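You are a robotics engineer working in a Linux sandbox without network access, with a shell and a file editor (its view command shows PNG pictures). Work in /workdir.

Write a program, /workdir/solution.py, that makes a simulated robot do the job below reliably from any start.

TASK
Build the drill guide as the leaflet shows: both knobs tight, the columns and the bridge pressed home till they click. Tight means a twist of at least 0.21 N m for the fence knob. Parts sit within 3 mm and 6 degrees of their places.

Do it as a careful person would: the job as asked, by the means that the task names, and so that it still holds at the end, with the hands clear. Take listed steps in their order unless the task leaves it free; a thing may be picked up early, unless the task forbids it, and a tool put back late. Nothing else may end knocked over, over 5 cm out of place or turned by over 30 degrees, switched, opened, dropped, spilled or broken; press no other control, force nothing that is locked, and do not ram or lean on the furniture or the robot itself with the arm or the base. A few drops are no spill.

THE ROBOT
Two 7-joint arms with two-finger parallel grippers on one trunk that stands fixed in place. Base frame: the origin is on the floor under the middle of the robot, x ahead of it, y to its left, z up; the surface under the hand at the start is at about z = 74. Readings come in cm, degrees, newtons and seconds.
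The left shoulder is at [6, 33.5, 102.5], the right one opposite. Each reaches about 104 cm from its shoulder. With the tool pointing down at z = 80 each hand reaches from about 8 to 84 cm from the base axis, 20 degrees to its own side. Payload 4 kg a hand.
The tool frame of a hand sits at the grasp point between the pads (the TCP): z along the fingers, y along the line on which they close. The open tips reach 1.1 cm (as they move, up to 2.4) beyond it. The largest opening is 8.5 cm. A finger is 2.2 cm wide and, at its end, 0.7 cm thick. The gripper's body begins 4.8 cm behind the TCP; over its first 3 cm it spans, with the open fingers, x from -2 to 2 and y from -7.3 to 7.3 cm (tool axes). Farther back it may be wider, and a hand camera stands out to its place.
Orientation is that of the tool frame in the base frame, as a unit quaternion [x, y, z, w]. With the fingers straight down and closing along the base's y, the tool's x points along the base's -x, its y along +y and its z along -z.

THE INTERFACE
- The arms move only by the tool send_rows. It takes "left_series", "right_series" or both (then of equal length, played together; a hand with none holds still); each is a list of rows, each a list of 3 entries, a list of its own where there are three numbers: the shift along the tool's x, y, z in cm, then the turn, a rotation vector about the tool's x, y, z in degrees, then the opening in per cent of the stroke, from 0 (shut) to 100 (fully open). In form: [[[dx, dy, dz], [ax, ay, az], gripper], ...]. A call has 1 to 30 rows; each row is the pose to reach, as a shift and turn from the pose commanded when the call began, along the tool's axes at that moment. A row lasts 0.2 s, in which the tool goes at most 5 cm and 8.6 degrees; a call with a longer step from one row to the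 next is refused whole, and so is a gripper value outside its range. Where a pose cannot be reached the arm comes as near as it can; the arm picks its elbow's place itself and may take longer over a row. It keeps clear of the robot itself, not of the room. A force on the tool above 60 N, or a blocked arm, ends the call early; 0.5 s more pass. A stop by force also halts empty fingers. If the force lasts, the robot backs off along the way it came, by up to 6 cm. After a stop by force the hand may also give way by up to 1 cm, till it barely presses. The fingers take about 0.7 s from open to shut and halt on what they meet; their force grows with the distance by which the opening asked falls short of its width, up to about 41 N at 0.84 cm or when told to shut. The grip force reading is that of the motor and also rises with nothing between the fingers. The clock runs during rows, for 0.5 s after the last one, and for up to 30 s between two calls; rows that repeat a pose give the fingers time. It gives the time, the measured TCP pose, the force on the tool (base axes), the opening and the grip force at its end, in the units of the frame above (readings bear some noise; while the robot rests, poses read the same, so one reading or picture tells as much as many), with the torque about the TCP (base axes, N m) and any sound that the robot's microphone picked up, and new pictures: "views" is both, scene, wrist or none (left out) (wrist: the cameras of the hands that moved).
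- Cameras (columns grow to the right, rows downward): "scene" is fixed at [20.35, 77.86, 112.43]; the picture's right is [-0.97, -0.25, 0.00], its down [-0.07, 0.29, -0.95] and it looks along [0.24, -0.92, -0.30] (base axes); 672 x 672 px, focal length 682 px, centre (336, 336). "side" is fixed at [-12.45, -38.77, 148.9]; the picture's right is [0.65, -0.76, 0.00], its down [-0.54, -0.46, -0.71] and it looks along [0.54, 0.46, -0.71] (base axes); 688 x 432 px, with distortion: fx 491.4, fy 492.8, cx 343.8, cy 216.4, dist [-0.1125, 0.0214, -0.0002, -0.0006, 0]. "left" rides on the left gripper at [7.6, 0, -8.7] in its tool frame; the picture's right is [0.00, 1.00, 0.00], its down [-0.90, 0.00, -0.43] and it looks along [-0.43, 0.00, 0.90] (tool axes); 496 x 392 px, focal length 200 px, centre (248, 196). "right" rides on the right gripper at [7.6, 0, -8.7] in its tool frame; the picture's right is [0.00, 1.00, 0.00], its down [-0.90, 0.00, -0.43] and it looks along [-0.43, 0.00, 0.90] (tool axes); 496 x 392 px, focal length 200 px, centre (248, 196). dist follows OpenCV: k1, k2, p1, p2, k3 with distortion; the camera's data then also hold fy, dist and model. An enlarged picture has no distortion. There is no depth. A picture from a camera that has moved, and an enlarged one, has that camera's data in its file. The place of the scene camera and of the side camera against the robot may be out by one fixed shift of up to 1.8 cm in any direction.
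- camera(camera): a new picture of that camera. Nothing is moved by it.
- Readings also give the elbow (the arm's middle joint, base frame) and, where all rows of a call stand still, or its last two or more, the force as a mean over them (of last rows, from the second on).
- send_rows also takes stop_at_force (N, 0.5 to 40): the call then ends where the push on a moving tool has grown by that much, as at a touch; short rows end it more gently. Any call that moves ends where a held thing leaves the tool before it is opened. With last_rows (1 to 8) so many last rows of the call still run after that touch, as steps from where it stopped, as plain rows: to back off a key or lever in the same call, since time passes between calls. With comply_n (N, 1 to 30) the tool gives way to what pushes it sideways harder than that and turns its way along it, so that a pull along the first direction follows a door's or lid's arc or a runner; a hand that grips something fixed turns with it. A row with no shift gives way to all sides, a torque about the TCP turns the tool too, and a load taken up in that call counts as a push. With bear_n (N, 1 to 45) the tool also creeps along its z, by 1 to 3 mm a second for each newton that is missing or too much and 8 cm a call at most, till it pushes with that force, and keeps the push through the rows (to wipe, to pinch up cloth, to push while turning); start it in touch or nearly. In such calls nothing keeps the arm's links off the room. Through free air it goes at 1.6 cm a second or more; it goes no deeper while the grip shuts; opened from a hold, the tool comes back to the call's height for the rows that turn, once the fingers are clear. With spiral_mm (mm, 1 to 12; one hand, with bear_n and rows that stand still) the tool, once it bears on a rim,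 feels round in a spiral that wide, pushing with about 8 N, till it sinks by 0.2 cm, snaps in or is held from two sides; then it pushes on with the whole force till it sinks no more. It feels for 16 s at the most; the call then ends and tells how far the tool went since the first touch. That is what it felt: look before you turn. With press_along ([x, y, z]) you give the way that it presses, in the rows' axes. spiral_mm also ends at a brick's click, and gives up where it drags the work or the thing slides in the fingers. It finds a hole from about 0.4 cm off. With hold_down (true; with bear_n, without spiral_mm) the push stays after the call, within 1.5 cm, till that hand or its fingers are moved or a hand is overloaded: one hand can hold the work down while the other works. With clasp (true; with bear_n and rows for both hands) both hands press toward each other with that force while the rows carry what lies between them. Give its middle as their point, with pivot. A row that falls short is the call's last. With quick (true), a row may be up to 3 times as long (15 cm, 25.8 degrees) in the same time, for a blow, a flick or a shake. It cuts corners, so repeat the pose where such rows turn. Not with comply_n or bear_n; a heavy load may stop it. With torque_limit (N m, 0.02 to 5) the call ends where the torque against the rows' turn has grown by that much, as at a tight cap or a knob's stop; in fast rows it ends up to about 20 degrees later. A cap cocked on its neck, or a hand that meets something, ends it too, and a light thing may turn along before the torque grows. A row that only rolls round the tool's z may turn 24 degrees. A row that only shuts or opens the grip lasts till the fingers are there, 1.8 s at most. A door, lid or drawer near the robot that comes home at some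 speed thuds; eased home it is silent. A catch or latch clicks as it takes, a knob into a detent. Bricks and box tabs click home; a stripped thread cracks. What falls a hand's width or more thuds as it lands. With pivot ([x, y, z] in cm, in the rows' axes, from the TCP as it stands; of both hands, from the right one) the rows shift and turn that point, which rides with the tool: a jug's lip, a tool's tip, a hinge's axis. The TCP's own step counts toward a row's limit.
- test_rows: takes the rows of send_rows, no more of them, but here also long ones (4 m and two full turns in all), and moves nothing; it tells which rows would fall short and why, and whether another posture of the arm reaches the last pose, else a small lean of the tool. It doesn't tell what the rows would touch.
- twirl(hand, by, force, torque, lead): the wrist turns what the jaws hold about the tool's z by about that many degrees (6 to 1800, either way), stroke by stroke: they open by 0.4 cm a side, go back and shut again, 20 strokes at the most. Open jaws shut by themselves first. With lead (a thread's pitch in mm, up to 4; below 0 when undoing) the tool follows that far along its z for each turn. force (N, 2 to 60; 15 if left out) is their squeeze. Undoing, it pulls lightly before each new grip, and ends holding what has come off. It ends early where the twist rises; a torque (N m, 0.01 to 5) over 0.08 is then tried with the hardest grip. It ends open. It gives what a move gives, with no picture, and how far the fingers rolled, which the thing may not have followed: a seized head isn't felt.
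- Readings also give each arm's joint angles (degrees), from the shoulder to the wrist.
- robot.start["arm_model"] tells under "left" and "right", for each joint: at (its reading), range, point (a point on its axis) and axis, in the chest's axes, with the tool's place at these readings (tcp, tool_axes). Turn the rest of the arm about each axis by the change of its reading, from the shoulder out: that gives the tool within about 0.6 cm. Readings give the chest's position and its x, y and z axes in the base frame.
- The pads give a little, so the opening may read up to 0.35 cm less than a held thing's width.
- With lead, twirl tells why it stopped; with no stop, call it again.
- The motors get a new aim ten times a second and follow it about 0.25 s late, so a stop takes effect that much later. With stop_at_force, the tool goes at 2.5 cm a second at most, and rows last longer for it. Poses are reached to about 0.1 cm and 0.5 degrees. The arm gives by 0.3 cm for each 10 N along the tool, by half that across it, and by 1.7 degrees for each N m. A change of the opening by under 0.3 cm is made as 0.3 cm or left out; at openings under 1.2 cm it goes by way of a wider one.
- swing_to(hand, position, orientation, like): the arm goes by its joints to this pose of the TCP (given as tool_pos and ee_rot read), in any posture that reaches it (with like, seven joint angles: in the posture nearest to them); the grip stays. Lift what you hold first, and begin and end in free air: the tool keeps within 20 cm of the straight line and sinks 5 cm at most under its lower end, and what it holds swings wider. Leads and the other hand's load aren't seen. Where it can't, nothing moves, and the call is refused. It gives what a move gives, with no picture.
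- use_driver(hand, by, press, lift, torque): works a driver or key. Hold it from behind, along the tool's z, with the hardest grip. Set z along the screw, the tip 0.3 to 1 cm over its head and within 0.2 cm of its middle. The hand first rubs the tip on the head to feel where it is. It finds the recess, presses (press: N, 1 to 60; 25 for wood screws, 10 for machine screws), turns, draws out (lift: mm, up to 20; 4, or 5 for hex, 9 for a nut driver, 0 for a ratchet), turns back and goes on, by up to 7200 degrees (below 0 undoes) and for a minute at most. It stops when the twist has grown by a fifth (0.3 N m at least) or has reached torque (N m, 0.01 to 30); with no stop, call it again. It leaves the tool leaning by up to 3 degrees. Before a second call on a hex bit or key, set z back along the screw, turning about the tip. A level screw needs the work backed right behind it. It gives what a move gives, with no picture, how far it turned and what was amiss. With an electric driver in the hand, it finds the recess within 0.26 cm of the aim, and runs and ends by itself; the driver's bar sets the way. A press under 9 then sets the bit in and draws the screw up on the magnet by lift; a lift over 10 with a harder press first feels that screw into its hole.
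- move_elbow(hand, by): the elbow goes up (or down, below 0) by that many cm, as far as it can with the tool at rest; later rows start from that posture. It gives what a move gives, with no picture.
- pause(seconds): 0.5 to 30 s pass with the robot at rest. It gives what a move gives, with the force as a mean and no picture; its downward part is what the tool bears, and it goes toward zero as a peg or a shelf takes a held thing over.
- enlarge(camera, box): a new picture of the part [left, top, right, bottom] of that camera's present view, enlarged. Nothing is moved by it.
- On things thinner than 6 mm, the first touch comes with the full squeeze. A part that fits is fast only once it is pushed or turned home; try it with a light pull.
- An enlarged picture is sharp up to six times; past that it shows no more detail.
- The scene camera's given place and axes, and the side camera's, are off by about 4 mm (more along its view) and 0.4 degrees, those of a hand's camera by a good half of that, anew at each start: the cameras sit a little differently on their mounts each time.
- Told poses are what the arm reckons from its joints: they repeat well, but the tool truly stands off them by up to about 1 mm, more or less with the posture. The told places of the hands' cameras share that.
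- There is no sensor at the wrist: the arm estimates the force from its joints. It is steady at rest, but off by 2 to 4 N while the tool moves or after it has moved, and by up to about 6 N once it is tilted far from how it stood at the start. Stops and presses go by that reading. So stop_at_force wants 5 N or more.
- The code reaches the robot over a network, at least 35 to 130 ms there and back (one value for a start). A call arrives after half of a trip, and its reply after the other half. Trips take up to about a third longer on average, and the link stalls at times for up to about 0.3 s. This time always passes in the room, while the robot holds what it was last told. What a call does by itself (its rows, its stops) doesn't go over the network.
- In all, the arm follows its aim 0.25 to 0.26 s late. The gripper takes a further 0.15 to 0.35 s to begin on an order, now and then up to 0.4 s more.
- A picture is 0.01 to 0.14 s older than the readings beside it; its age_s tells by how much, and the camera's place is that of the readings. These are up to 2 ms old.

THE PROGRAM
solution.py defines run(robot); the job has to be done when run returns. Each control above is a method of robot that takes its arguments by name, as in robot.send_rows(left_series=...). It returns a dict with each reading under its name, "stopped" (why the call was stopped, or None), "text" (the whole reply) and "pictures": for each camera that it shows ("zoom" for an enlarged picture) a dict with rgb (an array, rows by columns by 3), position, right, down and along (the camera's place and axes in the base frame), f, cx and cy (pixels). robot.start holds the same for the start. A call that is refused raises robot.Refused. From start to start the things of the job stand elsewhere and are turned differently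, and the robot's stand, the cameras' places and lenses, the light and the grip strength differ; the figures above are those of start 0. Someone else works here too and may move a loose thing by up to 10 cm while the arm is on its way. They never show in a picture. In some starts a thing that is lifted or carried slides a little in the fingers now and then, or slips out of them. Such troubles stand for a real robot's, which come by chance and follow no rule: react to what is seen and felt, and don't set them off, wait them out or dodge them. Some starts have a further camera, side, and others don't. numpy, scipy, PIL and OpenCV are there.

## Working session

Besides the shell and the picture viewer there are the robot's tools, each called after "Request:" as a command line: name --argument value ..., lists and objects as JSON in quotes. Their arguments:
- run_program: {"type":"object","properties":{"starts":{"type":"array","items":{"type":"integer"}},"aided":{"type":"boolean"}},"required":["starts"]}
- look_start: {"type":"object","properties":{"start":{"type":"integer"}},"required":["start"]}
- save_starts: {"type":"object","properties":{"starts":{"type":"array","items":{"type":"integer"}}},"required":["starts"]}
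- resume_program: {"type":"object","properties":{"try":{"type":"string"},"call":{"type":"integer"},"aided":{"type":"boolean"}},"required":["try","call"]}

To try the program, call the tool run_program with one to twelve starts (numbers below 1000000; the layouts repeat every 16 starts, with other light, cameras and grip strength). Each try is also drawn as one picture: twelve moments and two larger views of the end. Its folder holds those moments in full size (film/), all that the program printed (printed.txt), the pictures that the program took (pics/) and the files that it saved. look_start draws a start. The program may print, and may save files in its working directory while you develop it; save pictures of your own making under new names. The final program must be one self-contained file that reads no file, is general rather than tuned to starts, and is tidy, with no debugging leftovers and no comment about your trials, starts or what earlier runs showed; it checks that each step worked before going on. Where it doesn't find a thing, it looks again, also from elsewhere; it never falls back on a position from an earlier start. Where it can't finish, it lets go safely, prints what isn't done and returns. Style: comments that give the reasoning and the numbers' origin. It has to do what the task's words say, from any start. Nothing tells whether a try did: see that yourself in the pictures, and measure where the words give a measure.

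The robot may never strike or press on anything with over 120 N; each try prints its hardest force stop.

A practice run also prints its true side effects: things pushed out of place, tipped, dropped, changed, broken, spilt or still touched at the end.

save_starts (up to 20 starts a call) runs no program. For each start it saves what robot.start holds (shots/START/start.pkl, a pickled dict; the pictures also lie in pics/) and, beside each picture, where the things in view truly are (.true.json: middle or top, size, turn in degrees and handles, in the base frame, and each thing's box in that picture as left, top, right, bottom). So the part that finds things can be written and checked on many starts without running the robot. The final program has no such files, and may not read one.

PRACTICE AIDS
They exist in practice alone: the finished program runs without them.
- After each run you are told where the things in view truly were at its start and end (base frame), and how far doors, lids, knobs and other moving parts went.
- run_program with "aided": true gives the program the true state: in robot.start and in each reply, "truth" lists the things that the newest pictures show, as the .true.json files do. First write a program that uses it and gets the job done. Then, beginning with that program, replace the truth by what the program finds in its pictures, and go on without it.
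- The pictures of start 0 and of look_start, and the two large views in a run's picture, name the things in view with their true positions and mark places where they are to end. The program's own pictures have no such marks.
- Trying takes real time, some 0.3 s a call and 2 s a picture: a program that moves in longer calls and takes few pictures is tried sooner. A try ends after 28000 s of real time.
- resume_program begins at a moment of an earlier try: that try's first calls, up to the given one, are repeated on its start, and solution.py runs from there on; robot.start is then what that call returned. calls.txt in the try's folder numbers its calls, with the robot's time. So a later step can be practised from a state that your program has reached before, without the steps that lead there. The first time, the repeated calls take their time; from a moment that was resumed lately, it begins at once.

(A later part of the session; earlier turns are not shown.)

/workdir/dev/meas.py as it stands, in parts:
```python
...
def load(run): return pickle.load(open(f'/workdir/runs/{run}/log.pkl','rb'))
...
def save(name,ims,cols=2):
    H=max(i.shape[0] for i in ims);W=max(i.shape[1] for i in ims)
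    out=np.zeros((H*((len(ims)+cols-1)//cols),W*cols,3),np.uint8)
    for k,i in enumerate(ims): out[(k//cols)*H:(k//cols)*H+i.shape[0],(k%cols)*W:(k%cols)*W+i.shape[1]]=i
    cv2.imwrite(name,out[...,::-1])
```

Request:
run_program --starts '[16,17,18,19,20,21,23,24]' --aided true

```text
start 16: the program ran to its end; ended at 43 s after 35 calls; force stops 0; side effects: none; picture: runs/014_start16/film.png
truly, at the start (base frame, cm): drill bush middle [26.0, 14.0, 76.3], turned -54.0 degrees; edge fence middle [29.5, -6.4, 76.5], turned 81.0 degrees; spring seat middle [54.7, 11.1, 75.7], turned 157.0 degrees; return spring middle [43.5, 22.0, 78.2], turned -90.0 degrees; spring seat middle [32.5, 12.8, 75.7], turned -161.0 degrees; return spring middle [43.5, 15.5, 78.2], turned -90.0 degrees; guide carriage middle [51.3, -20.6, 80.6], turned -132.0 degrees; depth stop middle [24.0, -29.2, 78.2], turned -76.0 degrees; stop ring middle [41.3, 26.8, 75.3], turned -107.0 degrees; fence knob middle [32.8, -17.4, 76.2], turned 13.0 degrees; guide column middle [51.5, 22.0, 83.5], turned 90.0 degrees; fence knob middle [23.3, -4.2, 76.2], turned 46.0 degrees; guide column middle [51.5, 15.5, 83.5], turned 90.0 degrees; top bridge middle [38.8, -23.0, 76.0], turned -90.0 degrees; chalk reel middle [49.5, -41.6, 79.4], turned -78.0 degrees; earplug box middle [37.5, -41.5, 79.1], turned -98.0 degrees
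truly, at the end (base frame, cm): drill bush middle [26.0, 14.0, 76.3], turned -54.0 degrees; edge fence middle [29.5, -6.4, 76.5], turned 81.0 degrees; spring seat middle [54.7, 11.1, 75.7], turned 157.0 degrees; return spring middle [43.5, 22.0, 78.2], turned -90.0 degrees; spring seat middle [32.5, 12.8, 75.7], turned -161.0 degrees; return spring middle [43.5, 15.5, 78.2], turned -90.0 degrees; guide carriage middle [51.3, -20.6, 80.6], turned -132.0 degrees; depth stop middle [24.0, -29.2, 78.2], turned -76.0 degrees; stop ring middle [41.3, 26.8, 75.3], turned -107.0 degrees; fence knob middle [32.8, -17.4, 76.2], turned 13.0 degrees; guide column middle [51.5, 22.0, 83.5], turned 90.0 degrees; fence knob middle [23.3, -4.2, 76.2], turned 46.0 degrees; guide column middle [51.5, 15.5, 83.5], turned 90.0 degrees; top bridge middle [38.8, -23.0, 76.0], turned -90.0 degrees; guide base middle [42.5, -3.0, 77.1], turned -90.0 degrees; guide parts board middle [39.0, -3.0, 78.0], turned -90.0 degrees
T 1798137070.0517447 1798137100.7649255

start 17: the program ran to its end; ended at 42 s after 35 calls; force stops 0; side effects: none; picture: runs/014_start17/film.png
truly, at the start (base frame, cm): drill bush middle [27.9, 11.6, 76.3], turned -171.0 degrees; edge fence middle [32.6, 2.0, 76.5], turned -90.0 degrees; spring seat middle [39.8, 29.8, 75.7], turned 14.0 degrees; return spring middle [45.4, 25.2, 78.2], turned 41.0 degrees; spring seat middle [30.9, 31.6, 75.3], turned 153.0 degrees; return spring middle [48.5, 20.5, 78.2], turned -90.0 degrees; guide carriage middle [59.2, -20.2, 80.6], turned -94.0 degrees; depth stop middle [32.2, -20.2, 78.2], turned -147.0 degrees; stop ring middle [39.2, 17.0, 75.8], turned -16.0 degrees; fence knob middle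 [57.6, 4.2, 76.2], turned -129.0 degrees; guide column middle [56.5, 27.0, 83.5], turned 90.0 degrees; fence knob middle [37.4, -16.0, 76.2], turned 162.0 degrees; guide column middle [56.5, 20.5, 83.5], turned 90.0 degrees; top bridge middle [43.8, -18.0, 76.0], turned -90.0 degrees; blue work t-shirt middle [49.9, 45.7, 79.0], its own corners (two of the hem, then the upper outer ends) [[45.6, 35.8, 74.6], [47.4, 39.0, 74.5], [53.9, 36.0, 77.4], [52.4, 36.0, 74.8]], the middle of its top edge [52.0, 51.6, 82.2], 12% lying open; grey laundry tub middle [50.5, 46.0, 78.2], turned -90.0 degrees
truly, at the end (base frame, cm): drill bush middle [27.9, 11.6, 76.3], turned -171.0 degrees; edge fence middle [32.6, 2.0, 76.5], turned -90.0 degrees; spring seat middle [39.8, 29.8, 75.7], turned 14.0 degrees; return spring middle [45.4, 25.2, 78.2], turned 41.0 degrees; spring seat middle [30.9, 31.6, 75.3], turned 153.0 degrees; return spring middle [48.5, 20.5, 78.2], turned -90.0 degrees; guide carriage middle [59.2, -20.2, 80.6], turned -94.0 degrees; depth stop middle [32.2, -20.2, 78.2], turned -147.0 degrees; stop ring middle [39.2, 17.0, 75.8], turned -16.0 degrees; fence knob middle [57.6, 4.2, 76.2], turned -129.0 degrees; guide column middle [56.5, 27.0, 83.5], turned 90.0 degrees; fence knob middle [37.4, -16.0, 76.2], turned 162.0 degrees; guide column middle [56.5, 20.5, 83.5], turned 90.0 degrees; top bridge middle [43.8, -18.0, 76.0], turned -90.0 degrees; guide base middle [47.5, 2.0, 77.1], turned -90.0 degrees; guide parts board middle [44.0, 2.0, 78.0], turned -90.0 degrees
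T 1798137032.2599256 1798137067.6019137

start 18: the program ran to its end; ended at 42 s after 35 calls; force stops 0; side effects: none; picture: runs/014_start18/film.png
truly, at the start (base frame, cm): drill bush middle [32.0, 6.6, 76.3], turned -147.0 degrees; edge fence middle [27.6, -3.0, 76.5], turned -90.0 degrees; spring seat middle [47.8, 23.6, 75.7], turned -172.0 degrees; return spring middle [39.5, 22.0, 78.2], turned -113.0 degrees; spring seat middle [56.5, 4.7, 75.2], turned 176.0 degrees; return spring middle [41.7, 14.4, 78.2], turned -88.0 degrees; guide carriage middle [49.1, -23.0, 81.0], turned -90.0 degrees; depth stop middle [23.1, -5.8, 78.2], turned -135.0 degrees; stop ring middle [23.8, 21.1, 75.8], turned -59.0 degrees; fence knob middle [31.0, -13.4, 76.2], turned 166.0 degrees; guide column middle [51.5, 22.0, 83.5], turned 90.0 degrees; fence knob middle [31.8, -22.9, 76.2], turned -35.0 degrees; guide column middle [51.5, 15.5, 83.5], turned 90.0 degrees; top bridge middle [38.8, -23.0, 76.0], turned -90.0 degrees; chalk reel middle [49.5, -41.6, 79.4], turned -78.0 degrees; earplug box middle [37.5, -41.5, 79.1], turned -98.0 degrees
truly, at the end (base frame, cm): drill bush middle [32.0, 6.6, 76.3], turned -147.0 degrees; edge fence middle [27.6, -3.0, 76.5], turned -90.0 degrees; spring seat middle [47.8, 23.6, 75.7], turned -172.0 degrees; return spring middle [39.5, 22.0, 78.2], turned -113.0 degrees; spring seat middle [56.5, 4.7, 75.2], turned 176.0 degrees; return spring middle [41.7, 14.4, 78.2], turned -88.0 degrees; guide carriage middle [49.1, -23.0, 81.0], turned -90.0 degrees; depth stop middle [23.1, -5.8, 78.2], turned -135.0 degrees; stop ring middle [23.8, 21.1, 75.8], turned -59.0 degrees; fence knob middle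 [31.0, -13.4, 76.2], turned 166.0 degrees; guide column middle [51.5, 22.0, 83.5], turned 90.0 degrees; fence knob middle [31.8, -22.9, 76.2], turned -35.0 degrees; guide column middle [51.5, 15.5, 83.5], turned 90.0 degrees; top bridge middle [38.8, -23.0, 76.0], turned -90.0 degrees; guide base middle [42.5, -3.0, 77.1], turned -90.0 degrees; guide parts board middle [39.0, -3.0, 78.0], turned -90.0 degrees
T 1798137030.7486267 1798137066.9831192

start 19: the program ran to its end; ended at 44 s after 35 calls; force stops 0; side effects: none; picture: runs/014_start19/film.png
truly, at the start (base frame, cm): drill bush middle [36.0, 22.0, 76.3], turned -150.0 degrees; edge fence middle [32.6, -3.0, 76.5], turned -90.0 degrees; spring seat middle [61.0, 1.3, 75.4], turned -51.0 degrees; return spring middle [45.1, 23.9, 78.2], turned 47.0 degrees; spring seat middle [57.2, 11.3, 75.7], turned -172.0 degrees; return spring middle [48.5, 15.5, 78.2], turned -90.0 degrees; guide carriage middle [72.4, -17.2, 75.9], turned 102.0 degrees; depth stop middle [35.8, -20.0, 78.2], turned -125.0 degrees; stop ring middle [27.9, 18.1, 75.8], turned -76.0 degrees; fence knob middle [32.5, -12.7, 76.2], turned 72.0 degrees; guide column middle [56.5, 22.0, 83.5], turned 90.0 degrees; fence knob middle [30.1, -21.4, 76.2], turned 63.0 degrees; guide column middle [56.5, 15.5, 83.5], turned 90.0 degrees; top bridge middle [48.1, -23.4, 76.0], turned 109.0 degrees; blue work t-shirt middle [49.9, 40.7, 79.0], its own corners (two of the hem, then the upper outer ends) [[45.6, 30.8, 74.6], [47.4, 34.0, 74.5], [53.9, 31.0, 77.4], [52.4, 31.0, 74.8]], the middle of its top edge [52.0, 46.6, 82.2], 12% lying open; grey laundry tub middle [50.5, 41.0, 78.2], turned -90.0 degrees
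truly, at the end (base frame, cm): drill bush middle [36.0, 22.0, 76.3], turned -150.0 degrees; edge fence middle [32.6, -3.0, 76.5], turned -90.0 degrees; spring seat middle [61.0, 1.3, 75.4], turned -51.0 degrees; return spring middle [45.1, 23.9, 78.2], turned 47.0 degrees; spring seat middle [57.2, 11.3, 75.7], turned -172.0 degrees; return spring middle [48.5, 15.5, 78.2], turned -90.0 degrees; guide carriage middle [72.4, -17.2, 75.9], turned 102.0 degrees; depth stop middle [35.8, -20.0, 78.2], turned -125.0 degrees; stop ring middle [27.9, 18.1, 75.8], turned -76.0 degrees; fence knob middle [32.5, -12.7, 76.2], turned 72.0 degrees; guide column middle [56.5, 22.0, 83.5], turned 90.0 degrees; fence knob middle [30.1, -21.4, 76.2], turned 63.0 degrees; guide column middle [56.5, 15.5, 83.5], turned 90.0 degrees; top bridge middle [48.1, -23.4, 76.0], turned 109.0 degrees; guide base middle [47.5, -3.0, 77.1], turned -90.0 degrees; guide parts board middle [44.0, -3.0, 78.0], turned -90.0 degrees
T 1798137061.0877788 1798137092.4546113

start 20: the program ran to its end; ended at 45 s after 35 calls; force stops 0; side effects: none; picture: runs/014_start20/film.png
truly, at the start (base frame, cm): drill bush middle [40.2, 11.9, 76.3], turned -128.0 degrees; edge fence middle [34.2, 7.7, 75.8], turned 91.0 degrees; spring seat middle [47.1, 35.3, 75.7], turned -23.0 degrees; return spring middle [55.9, 33.7, 78.2], turned 63.0 degrees; spring seat middle [49.0, 22.0, 75.7], turned 137.0 degrees; return spring middle [49.5, 30.2, 78.2], turned 68.0 degrees; guide carriage middle [65.6, -14.6, 80.6], turned 109.0 degrees; depth stop middle [35.6, -1.6, 78.2], turned -64.0 degrees; stop ring middle [41.6, 21.7, 75.8], turned 12.0 degrees; fence knob middle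 [33.6, -9.3, 76.2], turned -165.0 degrees; guide column middle [61.5, 32.0, 83.5], turned 90.0 degrees; fence knob middle [57.3, -17.9, 76.2], turned -170.0 degrees; guide column middle [61.5, 25.5, 83.5], turned 90.0 degrees; top bridge middle [48.8, -13.0, 76.0], turned -90.0 degrees; guide base middle [52.5, 7.0, 77.1], turned -90.0 degrees; guide parts board middle [49.0, 7.0, 78.0], turned -90.0 degrees
truly, at the end (base frame, cm): drill bush middle [40.2, 11.9, 76.3], turned -128.0 degrees; edge fence middle [34.2, 7.7, 75.8], turned 91.0 degrees; spring seat middle [47.1, 35.3, 75.7], turned -23.0 degrees; return spring middle [55.9, 33.7, 78.2], turned 63.0 degrees; spring seat middle [49.0, 22.0, 75.7], turned 137.0 degrees; return spring middle [49.5, 30.2, 78.2], turned 68.0 degrees; guide carriage middle [65.6, -14.6, 80.6], turned 109.0 degrees; depth stop middle [35.6, -1.6, 78.2], turned -64.0 degrees; stop ring middle [41.6, 21.7, 75.8], turned 12.0 degrees; fence knob middle [33.6, -9.3, 76.2], turned -165.0 degrees; guide column middle [61.5, 32.0, 83.5], turned 90.0 degrees; fence knob middle [57.3, -17.9, 76.2], turned -170.0 degrees; guide column middle [61.5, 25.5, 83.5], turned 90.0 degrees; top bridge middle [48.8, -13.0, 76.0], turned -90.0 degrees; guide base middle [52.5, 7.0, 77.1], turned -90.0 degrees; guide parts board middle [49.0, 7.0, 78.0], turned -90.0 degrees
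T 1798137056.2919114 1798137090.3908896

start 21: the program ran to its end; ended at 47 s after 36 calls; force stops 0; side effects: none; picture: runs/014_start21/film.png
truly, at the start (base frame, cm): drill bush middle [54.4, 28.4, 75.3], turned 0.0 degrees; edge fence middle [32.6, -3.0, 76.5], turned -90.0 degrees; spring seat middle [58.8, 8.5, 75.7], turned 113.0 degrees; return spring middle [50.8, 20.3, 78.2], turned 16.0 degrees; spring seat middle [37.1, 7.0, 75.7], turned 80.0 degrees; return spring middle [45.9, 18.9, 78.2], turned 140.0 degrees; guide carriage middle [54.1, -23.0, 81.0], turned -90.0 degrees; depth stop middle [28.3, -14.5, 78.2], turned 156.0 degrees; stop ring middle [36.6, 23.1, 75.8], turned -128.0 degrees; fence knob middle [58.7, -10.2, 76.2], turned -14.0 degrees; guide column middle [56.5, 22.0, 83.5], turned 90.0 degrees; fence knob middle [60.2, -2.8, 76.2], turned -47.0 degrees; guide column middle [56.5, 15.5, 83.5], turned 90.0 degrees; top bridge middle [43.8, -23.0, 76.0], turned -90.0 degrees; blue work t-shirt middle [49.9, 40.7, 79.0], its own corners (two of the hem, then the upper outer ends) [[45.6, 30.8, 74.6], [47.4, 34.0, 74.5], [53.9, 31.0, 77.5], [52.4, 31.1, 74.8]], the middle of its top edge [52.0, 46.7, 82.2], 12% lying open; grey laundry tub middle [50.5, 41.0, 78.2], turned -90.0 degrees
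truly, at the end (base frame, cm): drill bush middle [54.4, 28.4, 75.3], turned 0.0 degrees; edge fence middle [32.6, -3.0, 76.5], turned -90.0 degrees; spring seat middle [58.8, 8.5, 75.7], turned 113.0 degrees; return spring middle [50.8, 20.3, 78.2], turned 16.0 degrees; spring seat middle [37.1, 7.0, 75.7], turned 80.0 degrees; return spring middle [45.9, 18.9, 78.2], turned 140.0 degrees; guide carriage middle [54.1, -23.0, 81.0], turned -90.0 degrees; depth stop middle [28.3, -14.5, 78.2], turned 156.0 degrees; stop ring middle [36.6, 23.1, 75.8], turned -128.0 degrees; fence knob middle [58.7, -10.2, 76.2], turned -14.0 degrees; guide column middle [56.5, 22.0, 83.5], turned 90.0 degrees; fence knob middle [60.2, -2.8, 76.2], turned -47.0 degrees; guide column middle [56.5, 15.5, 83.5], turned 90.0 degrees; top bridge middle [43.8, -23.0, 76.0], turned -90.0 degrees; guide base middle [47.5, -3.0, 77.1], turned -90.0 degrees; guide parts board middle [44.0, -3.0, 78.0], turned -90.0 degrees
T 1798137040.067322 1798137077.59174

start 23: the program ran to its end; ended at 42 s after 35 calls; force stops 0; side effects: none; picture: runs/014_start23/film.png
truly, at the start (base frame, cm): drill bush middle [57.7, 22.7, 75.2], turned 168.0 degrees; edge fence middle [35.2, 2.6, 76.5], turned 91.0 degrees; spring seat middle [56.9, -3.3, 75.7], turned 11.0 degrees; return spring middle [49.2, 15.3, 78.2], turned 31.0 degrees; spring seat middle [34.5, 20.5, 75.7], turned 9.0 degrees; return spring middle [44.8, 10.1, 78.2], turned -80.0 degrees; guide carriage middle [60.3, -14.2, 80.6], turned 82.0 degrees; depth stop middle [28.9, -29.8, 78.2], turned -72.0 degrees; stop ring middle [29.2, 8.9, 75.8], turned -142.0 degrees; fence knob middle [51.3, -21.3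, 76.2], turned -31.0 degrees; guide column middle [56.5, 17.0, 83.5], turned 90.0 degrees; fence knob middle [36.6, -24.4, 76.2], turned -12.0 degrees; guide column middle [56.5, 10.5, 83.5], turned 90.0 degrees; top bridge middle [43.9, -28.9, 76.0], turned -90.0 degrees; blue work t-shirt middle [49.9, 35.7, 79.0], its own corners (two of the hem, then the upper outer ends) [[45.6, 25.8, 74.6], [47.5, 29.0, 74.5], [53.9, 26.0, 77.5], [52.4, 26.1, 74.8]], the middle of its top edge [52.0, 41.6, 82.2], 12% lying open; grey laundry tub middle [50.5, 36.1, 78.2], turned -90.0 degrees
truly, at the end (base frame, cm): drill bush middle [57.7, 22.7, 75.2], turned 168.0 degrees; edge fence middle [35.2, 2.6, 76.5], turned 91.0 degrees; spring seat middle [56.9, -3.3, 75.7], turned 11.0 degrees; return spring middle [49.2, 15.3, 78.2], turned 31.0 degrees; spring seat middle [34.5, 20.5, 75.7], turned 9.0 degrees; return spring middle [44.8, 10.1, 78.2], turned -80.0 degrees; guide carriage middle [60.3, -14.2, 80.6], turned 82.0 degrees; depth stop middle [28.9, -29.8, 78.2], turned -72.0 degrees; stop ring middle [29.2, 8.9, 75.8], turned -142.0 degrees; fence knob middle [51.3, -21.3, 76.2], turned -31.0 degrees; guide column middle [56.5, 17.0, 83.5], turned 90.0 degrees; fence knob middle [36.6, -24.4, 76.2], turned -12.0 degrees; guide column middle [56.5, 10.5, 83.5], turned 90.0 degrees; top bridge middle [43.9, -28.9, 76.0], turned -90.0 degrees; guide base middle [47.5, -8.0, 77.1], turned -90.0 degrees; guide parts board middle [44.0, -8.0, 78.0], turned -90.0 degrees
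T 1798137041.7132754 1798137074.2625258

start 24: the program ran to its end; ended at 42 s after 35 calls; force stops 0; side effects: none; picture: runs/014_start24/film.png
truly, at the start (base frame, cm): drill bush middle [33.6, 24.6, 76.3], turned -51.0 degrees; edge fence middle [37.6, -3.0, 76.5], turned -90.0 degrees; spring seat middle [55.4, 10.4, 75.7], turned 61.0 degrees; return spring middle [50.8, 22.7, 78.2], turned 47.0 degrees; spring seat middle [66.8, 7.1, 75.3], turned -90.0 degrees; return spring middle [49.9, 18.3, 78.2], turned 162.0 degrees; guide carriage middle [59.1, -23.0, 81.0], turned -90.0 degrees; depth stop middle [34.3, -13.8, 78.2], turned 153.0 degrees; stop ring middle [66.3, 14.3, 75.3], turned -24.0 degrees; fence knob middle [62.9, -12.1, 76.2], turned 176.0 degrees; guide column middle [61.5, 22.0, 83.5], turned 90.0 degrees; fence knob middle [41.6, -24.1, 76.2], turned -54.0 degrees; guide column middle [61.5, 15.5, 83.5], turned 90.0 degrees; top bridge middle [48.8, -23.0, 76.0], turned -90.0 degrees; blue work t-shirt middle [54.9, 40.7, 79.0], its own corners (two of the hem, then the upper outer ends) [[50.6, 30.8, 74.6], [52.4, 34.0, 74.5], [58.9, 31.0, 77.4], [57.4, 31.0, 74.8]], the middle of its top edge [57.0, 46.6, 82.2], 12% lying open; grey laundry tub middle [55.5, 41.0, 78.2], turned -90.0 degrees
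truly, at the end (base frame, cm): drill bush middle [33.6, 24.6, 76.3], turned -51.0 degrees; edge fence middle [37.6, -3.0, 76.5], turned -90.0 degrees; spring seat middle [55.4, 10.4, 75.7], turned 61.0 degrees; return spring middle [50.8, 22.7, 78.2], turned 47.0 degrees; spring seat middle [66.8, 7.1, 75.3], turned -90.0 degrees; return spring middle [49.9, 18.3, 78.2], turned 162.0 degrees; guide carriage middle [59.1, -23.0, 81.0], turned -90.0 degrees; depth stop middle [34.3, -13.8, 78.2], turned 153.0 degrees; stop ring middle [66.3, 14.3, 75.3], turned -24.0 degrees; fence knob middle [62.9, -12.1, 76.2], turned 176.0 degrees; guide column middle [61.5, 22.0, 83.5], turned 90.0 degrees; fence knob middle [41.6, -24.1, 76.2], turned -54.0 degrees; guide column middle [61.5, 15.5, 83.5], turned 90.0 degrees; top bridge middle [48.8, -23.0, 76.0], turned -90.0 degrees; guide base middle [52.5, -3.0, 77.1], turned -90.0 degrees; guide parts board middle [49.0, -3.0, 78.0], turned -90.0 degrees
T 1798137069.0754673 1798137098.177309
```

```bash
cd /workdir; tail -qn1 runs/014*/printed.txt
```

```text
T 1798137070.0517447 1798137100.7649255
T 1798137032.2599256 1798137067.6019137
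T 1798137030.7486267 1798137066.9831192
T 1798137061.0877788 1798137092.4546113
T 1798137056.2919114 1798137090.3908896
T 1798137040.067322 1798137077.59174
T 1798137041.7132754 1798137074.2625258
T 1798137069.0754673 1798137098.177309
```

Request:
run_program --starts '[22,26,27,28,30,31]' --aided true

```text
start 22: the program ran to its end; ended at 48 s after 36 calls; force stops 0; side effects: none; picture: runs/015_start22/film.png
truly, at the start (base frame, cm): drill bush middle [29.3, 11.9, 76.4], turned 75.0 degrees; edge fence middle [29.2, 1.2, 76.5], turned 89.0 degrees; spring seat middle [32.0, 29.9, 75.7], turned 173.0 degrees; return spring middle [44.7, 24.9, 78.2], turned 2.0 degrees; spring seat middle [28.8, 23.0, 75.7], turned 50.0 degrees; return spring middle [42.0, 19.4, 78.2], turned -125.0 degrees; guide carriage middle [53.5, -15.4, 80.6], turned -121.0 degrees; depth stop middle [24.3, -17.6, 78.2], turned 105.0 degrees; stop ring middle [51.5, 11.3, 75.8], turned -175.0 degrees; fence knob middle [22.6, 9.6, 76.2], turned -3.0 degrees; guide column middle [51.5, 27.0, 83.5], turned 90.0 degrees; fence knob middle [23.9, -4.8, 76.2], turned -70.0 degrees; guide column middle [51.5, 20.5, 83.5], turned 90.0 degrees; top bridge middle [38.8, -18.0, 76.0], turned -90.0 degrees; blue work t-shirt middle [44.9, 45.6, 79.0], its own corners (two of the hem, then the upper outer ends) [[40.6, 35.8, 74.6], [42.5, 39.0, 74.5], [48.9, 36.0, 77.4], [47.4, 36.0, 74.8]], the middle of its top edge [47.0, 51.5, 82.2], 12% lying open; grey laundry tub middle [45.5, 46.0, 78.2], turned -90.0 degrees
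truly, at the end (base frame, cm): drill bush middle [29.3, 11.9, 76.4], turned 75.0 degrees; edge fence middle [29.2, 1.2, 76.5], turned 89.0 degrees; spring seat middle [32.0, 29.9, 75.7], turned 173.0 degrees; return spring middle [44.7, 24.9, 78.2], turned 2.0 degrees; spring seat middle [28.8, 23.0, 75.7], turned 50.0 degrees; return spring middle [42.0, 19.4, 78.2], turned -125.0 degrees; guide carriage middle [53.5, -15.4, 80.6], turned -121.0 degrees; depth stop middle [24.3, -17.6, 78.2], turned 105.0 degrees; stop ring middle [51.5, 11.3, 75.8], turned -175.0 degrees; fence knob middle [22.6, 9.6, 76.2], turned -3.0 degrees; guide column middle [51.5, 27.0, 83.5], turned 90.0 degrees; fence knob middle [23.9, -4.8, 76.2], turned -70.0 degrees; guide column middle [51.5, 20.5, 83.5], turned 90.0 degrees; top bridge middle [38.8, -18.0, 76.0], turned -90.0 degrees; guide base middle [42.5, 2.0, 77.1], turned -90.0 degrees; guide parts board middle [39.0, 2.0, 78.0], turned -90.0 degrees
T 1798137175.5951326 1798137214.9652293

start 26: the program ran to its end; ended at 47 s after 36 calls; force stops 0; side effects: none; picture: runs/015_start26/film.png
truly, at the start (base frame, cm): drill bush middle [26.3, 31.1, 76.3], turned -150.0 degrees; edge fence middle [27.6, 7.0, 76.5], turned -90.0 degrees; spring seat middle [50.9, 21.3, 75.7], turned -81.0 degrees; return spring middle [39.9, 32.5, 78.2], turned 36.0 degrees; spring seat middle [35.4, 21.9, 75.7], turned -135.0 degrees; return spring middle [44.2, 29.0, 78.2], turned -175.0 degrees; guide carriage middle [49.1, -13.0, 81.0], turned -90.0 degrees; depth stop middle [32.3, -19.8, 78.2], turned 100.0 degrees; stop ring middle [36.8, 26.9, 75.8], turned 37.0 degrees; fence knob middle [22.8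, -2.5, 76.2], turned 164.0 degrees; guide column middle [51.5, 32.0, 83.5], turned 90.0 degrees; fence knob middle [29.6, -5.1, 76.2], turned 0.0 degrees; guide column middle [51.5, 25.5, 83.5], turned 90.0 degrees; top bridge middle [38.8, -13.0, 76.0], turned -90.0 degrees; blue work t-shirt middle [44.9, 50.6, 79.0], its own corners (two of the hem, then the upper outer ends) [[40.6, 40.8, 74.6], [42.5, 44.0, 74.5], [48.9, 41.0, 77.4], [47.4, 41.0, 74.8]], the middle of its top edge [47.0, 56.5, 82.2], 12% lying open; guide base middle [42.5, 7.0, 77.1], turned -90.0 degrees
truly, at the end (base frame, cm): drill bush middle [26.3, 31.1, 76.3], turned -150.0 degrees; edge fence middle [27.6, 7.0, 76.5], turned -90.0 degrees; spring seat middle [50.9, 21.3, 75.7], turned -81.0 degrees; return spring middle [39.9, 32.5, 78.2], turned 36.0 degrees; spring seat middle [35.4, 21.9, 75.7], turned -135.0 degrees; return spring middle [44.2, 29.0, 78.2], turned -175.0 degrees; guide carriage middle [49.1, -13.0, 81.0], turned -90.0 degrees; depth stop middle [32.3, -19.8, 78.2], turned 100.0 degrees; stop ring middle [36.8, 26.9, 75.8], turned 37.0 degrees; fence knob middle [22.8, -2.5, 76.2], turned 164.0 degrees; guide column middle [51.5, 32.0, 83.5], turned 90.0 degrees; fence knob middle [29.6, -5.1, 76.2], turned 0.0 degrees; guide column middle [51.5, 25.5, 83.5], turned 90.0 degrees; top bridge middle [38.8, -13.0, 76.0], turned -90.0 degrees; guide base middle [42.5, 7.0, 77.1], turned -90.0 degrees; guide parts board middle [39.0, 7.0, 78.0], turned -90.0 degrees
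T 1798137151.0369444 1798137194.1942537

start 27: the program ran to its end; ended at 45 s after 35 calls; force stops 0; side effects: none; picture: runs/015_start27/film.png
truly, at the start (base frame, cm): drill bush middle [46.0, 11.0, 76.3], turned -176.0 degrees; edge fence middle [38.5, -9.2, 76.5], turned 107.0 degrees; spring seat middle [32.7, 3.7, 75.7], turned -85.0 degrees; return spring middle [52.4, 9.7, 78.2], turned 99.0 degrees; spring seat middle [51.7, 1.6, 75.7], turned 8.0 degrees; return spring middle [53.5, 5.5, 78.2], turned -90.0 degrees; guide carriage middle [64.6, -27.8, 80.6], turned 89.0 degrees; depth stop middle [33.0, -21.7, 78.2], turned -158.0 degrees; stop ring middle [38.5, 6.5, 75.8], turned -146.0 degrees; fence knob middle [41.0, -32.4, 76.2], turned 25.0 degrees; guide column middle [61.5, 12.0, 83.5], turned 90.0 degrees; fence knob middle [34.1, -35.3, 76.2], turned 54.0 degrees; guide column middle [61.5, 5.5, 83.5], turned 90.0 degrees; top bridge middle [48.8, -33.0, 76.0], turned -90.0 degrees; earplug box middle [47.5, -51.5, 79.1], turned -98.0 degrees; guide base middle [52.5, -13.0, 77.1], turned -90.0 degrees
truly, at the end (base frame, cm): drill bush middle [46.0, 11.0, 76.3], turned -176.0 degrees; edge fence middle [38.5, -9.2, 76.5], turned 107.0 degrees; spring seat middle [32.7, 3.7, 75.7], turned -85.0 degrees; return spring middle [52.4, 9.7, 78.2], turned 99.0 degrees; spring seat middle [51.7, 1.6, 75.7], turned 8.0 degrees; return spring middle [53.5, 5.5, 78.2], turned -90.0 degrees; guide carriage middle [64.6, -27.8, 80.6], turned 89.0 degrees; depth stop middle [33.0, -21.7, 78.2], turned -158.0 degrees; stop ring middle [38.5, 6.5, 75.8], turned -146.0 degrees; fence knob middle [41.0, -32.4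, 76.2], turned 25.0 degrees; guide column middle [61.5, 12.0, 83.5], turned 90.0 degrees; fence knob middle [34.1, -35.3, 76.2], turned 54.0 degrees; guide column middle [61.5, 5.5, 83.5], turned 90.0 degrees; top bridge middle [48.8, -33.0, 76.0], turned -90.0 degrees; guide base middle [52.5, -13.0, 77.1], turned -90.0 degrees; guide parts board middle [49.0, -13.0, 78.0], turned -90.0 degrees
T 1798137151.2010179 1798137191.4167037

start 28: the program ran to its end; ended at 44 s after 35 calls; force stops 0; side effects: none; picture: runs/015_start28/film.png
truly, at the start (base frame, cm): drill bush middle [70.8, -1.6, 75.1], turned -109.0 degrees; edge fence middle [37.6, -3.0, 76.5], turned -90.0 degrees; spring seat middle [57.8, 22.6, 75.7], turned 105.0 degrees; return spring middle [50.3, 24.0, 78.2], turned -67.0 degrees; spring seat middle [49.0, 17.6, 75.7], turned 5.0 degrees; return spring middle [54.0, 18.2, 78.2], turned 138.0 degrees; guide carriage middle [64.7, -25.8, 80.6], turned 88.0 degrees; depth stop middle [55.1, -16.7, 78.2], turned 57.0 degrees; stop ring middle [40.6, 20.4, 75.8], turned 115.0 degrees; fence knob middle [34.3, 6.2, 76.2], turned -91.0 degrees; guide column middle [61.5, 22.0, 83.5], turned 90.0 degrees; fence knob middle [35.0, -20.1, 76.2], turned -169.0 degrees; guide column middle [61.5, 15.5, 83.5], turned 90.0 degrees; top bridge middle [48.8, -23.0, 76.0], turned -90.0 degrees; blue work t-shirt middle [54.9, 40.6, 79.0], its own corners (two of the hem, then the upper outer ends) [[50.6, 30.8, 74.6], [52.5, 34.0, 74.5], [58.9, 31.0, 77.4], [57.4, 31.0, 74.8]], the middle of its top edge [57.0, 46.5, 82.2], 12% lying open; grey laundry tub middle [55.5, 41.0, 78.2], turned -90.0 degrees
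truly, at the end (base frame, cm): drill bush middle [70.8, -1.6, 75.1], turned -109.0 degrees; edge fence middle [37.6, -3.0, 76.5], turned -90.0 degrees; spring seat middle [57.8, 22.6, 75.7], turned 105.0 degrees; return spring middle [50.3, 24.0, 78.2], turned -67.0 degrees; spring seat middle [49.0, 17.6, 75.7], turned 5.0 degrees; return spring middle [54.0, 18.2, 78.2], turned 138.0 degrees; guide carriage middle [64.7, -25.8, 80.6], turned 88.0 degrees; depth stop middle [55.1, -16.7, 78.2], turned 57.0 degrees; stop ring middle [40.6, 20.4, 75.8], turned 115.0 degrees; fence knob middle [34.3, 6.2, 76.2], turned -91.0 degrees; guide column middle [61.5, 22.0, 83.5], turned 90.0 degrees; fence knob middle [35.0, -20.1, 76.2], turned -169.0 degrees; guide column middle [61.5, 15.5, 83.5], turned 90.0 degrees; top bridge middle [48.8, -23.0, 76.0], turned -90.0 degrees; guide base middle [52.5, -3.0, 77.1], turned -90.0 degrees; guide parts board middle [49.0, -3.0, 78.0], turned -90.0 degrees
T 1798137150.6528106 1798137190.8729544

start 30: the program ran to its end; ended at 48 s after 36 calls; force stops 0; side effects: none; picture: runs/015_start30/film.png
truly, at the start (base frame, cm): drill bush middle [46.4, 20.9, 76.3], turned -38.0 degrees; edge fence middle [32.6, 7.0, 76.5], turned -90.0 degrees; spring seat middle [35.9, 16.8, 75.7], turned -139.0 degrees; return spring middle [46.8, 30.9, 78.2], turned -67.0 degrees; spring seat middle [57.2, 9.0, 75.7], turned 177.0 degrees; return spring middle [50.7, 29.4, 78.2], turned -156.0 degrees; guide carriage middle [56.3, -10.7, 80.6], turned 163.0 degrees; depth stop middle [28.9, -9.4, 78.2], turned -149.0 degrees; stop ring middle [29.5, 32.9, 75.8], turned 167.0 degrees; fence knob middle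 [33.6, -3.3, 76.2], turned 104.0 degrees; guide column middle [56.5, 32.0, 83.5], turned 90.0 degrees; fence knob middle [33.5, -14.8, 76.2], turned -158.0 degrees; guide column middle [56.5, 25.5, 83.5], turned 90.0 degrees; top bridge middle [43.8, -13.0, 76.0], turned -90.0 degrees; blue work t-shirt middle [49.9, 50.6, 79.0], its own corners (two of the hem, then the upper outer ends) [[45.6, 40.8, 74.6], [47.5, 44.0, 74.5], [53.9, 41.0, 77.4], [52.4, 41.0, 74.8]], the middle of its top edge [52.0, 56.5, 82.2], 12% lying open; chalk reel middle [54.5, -31.6, 79.4], turned -78.0 degrees
truly, at the end (base frame, cm): drill bush middle [46.4, 20.9, 76.3], turned -38.0 degrees; edge fence middle [32.6, 7.0, 76.5], turned -90.0 degrees; spring seat middle [35.9, 16.8, 75.7], turned -139.0 degrees; return spring middle [46.8, 30.9, 78.2], turned -67.0 degrees; spring seat middle [57.2, 9.0, 75.7], turned 177.0 degrees; return spring middle [50.7, 29.4, 78.2], turned -156.0 degrees; guide carriage middle [56.3, -10.7, 80.6], turned 163.0 degrees; depth stop middle [28.9, -9.4, 78.2], turned -149.0 degrees; stop ring middle [29.5, 32.9, 75.8], turned 167.0 degrees; fence knob middle [33.6, -3.3, 76.2], turned 104.0 degrees; guide column middle [56.5, 32.0, 83.5], turned 90.0 degrees; fence knob middle [33.5, -14.8, 76.2], turned -158.0 degrees; guide column middle [56.5, 25.5, 83.5], turned 90.0 degrees; top bridge middle [43.8, -13.0, 76.0], turned -90.0 degrees; guide base middle [47.5, 7.0, 77.1], turned -90.0 degrees; guide parts board middle [44.0, 7.0, 78.0], turned -90.0 degrees
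T 1798137178.2608116 1798137219.2679918

start 31: the program ran to its end; ended at 42 s after 35 calls; force stops 0; side effects: none; picture: runs/015_start31/film.png
truly, at the start (base frame, cm): drill bush middle [37.4, 19.4, 76.3], turned 118.0 degrees; edge fence middle [37.6, -8.0, 76.5], turned -90.0 degrees; spring seat middle [33.0, -5.2, 75.7], turned 92.0 degrees; return spring middle [55.4, 9.3, 78.2], turned 59.0 degrees; spring seat middle [49.6, 6.4, 75.7], turned 105.0 degrees; return spring middle [49.8, 16.6, 78.2], turned 86.0 degrees; guide carriage middle [75.0, -14.7, 75.9], turned 85.0 degrees; depth stop middle [32.9, -11.5, 78.2], turned -82.0 degrees; stop ring middle [50.3, 22.3, 74.6], turned -143.0 degrees; fence knob middle [38.6, -29.7, 76.2], turned -152.0 degrees; guide column middle [61.5, 17.0, 83.5], turned 90.0 degrees; fence knob middle [34.3, -19.6, 76.2], turned -175.0 degrees; guide column middle [61.5, 10.5, 83.5], turned 90.0 degrees; top bridge middle [50.3, -29.1, 76.0], turned 141.0 degrees; guide base middle [52.5, -8.0, 77.1], turned -90.0 degrees; guide parts board middle [49.0, -8.0, 78.0], turned -90.0 degrees
truly, at the end (base frame, cm): drill bush middle [37.4, 19.4, 76.3], turned 118.0 degrees; edge fence middle [37.6, -8.0, 76.5], turned -90.0 degrees; spring seat middle [33.0, -5.2, 75.7], turned 92.0 degrees; return spring middle [55.4, 9.3, 78.2], turned 59.0 degrees; spring seat middle [49.6, 6.4, 75.7], turned 105.0 degrees; return spring middle [49.8, 16.6, 78.2], turned 86.0 degrees; guide carriage middle [75.0, -14.7, 75.9], turned 85.0 degrees; depth stop middle [32.9, -11.5, 78.2], turned -82.0 degrees; stop ring middle [50.3, 22.3, 74.6], turned -143.0 degrees; fence knob middle [38.6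, -29.7, 76.2], turned -152.0 degrees; guide column middle [61.5, 17.0, 83.5], turned 90.0 degrees; fence knob middle [34.3, -19.6, 76.2], turned -175.0 degrees; guide column middle [61.5, 10.5, 83.5], turned 90.0 degrees; top bridge middle [50.3, -29.1, 76.0], turned 141.0 degrees; guide base middle [52.5, -8.0, 77.1], turned -90.0 degrees; guide parts board middle [49.0, -8.0, 78.0], turned -90.0 degrees
T 1798137150.1989794 1798137190.6779165
```

```bash
cd /workdir
python3 - <<'EOF'
import pickle,sys
sys.path.insert(0,'dev')
from meas import save
d=pickle.load(open('runs/014_start23/log.pkl','rb'))
L=[l for l in d['log'] if l['tag'] in('survey','close')]
print([l['pic']['rgb'].shape for l in L][:3],[round(l['pic']['f']) for l in L])
save('m1.png',[l['pic']['rgb'] for l in L],4)
EOF
```

```text
[(392, 496, 3), (392, 496, 3), (392, 496, 3)] [338, 338, 338, 338, 338, 338, 353, 370, 338, 338, 338, 338, 338, 338, 356, 372]
```

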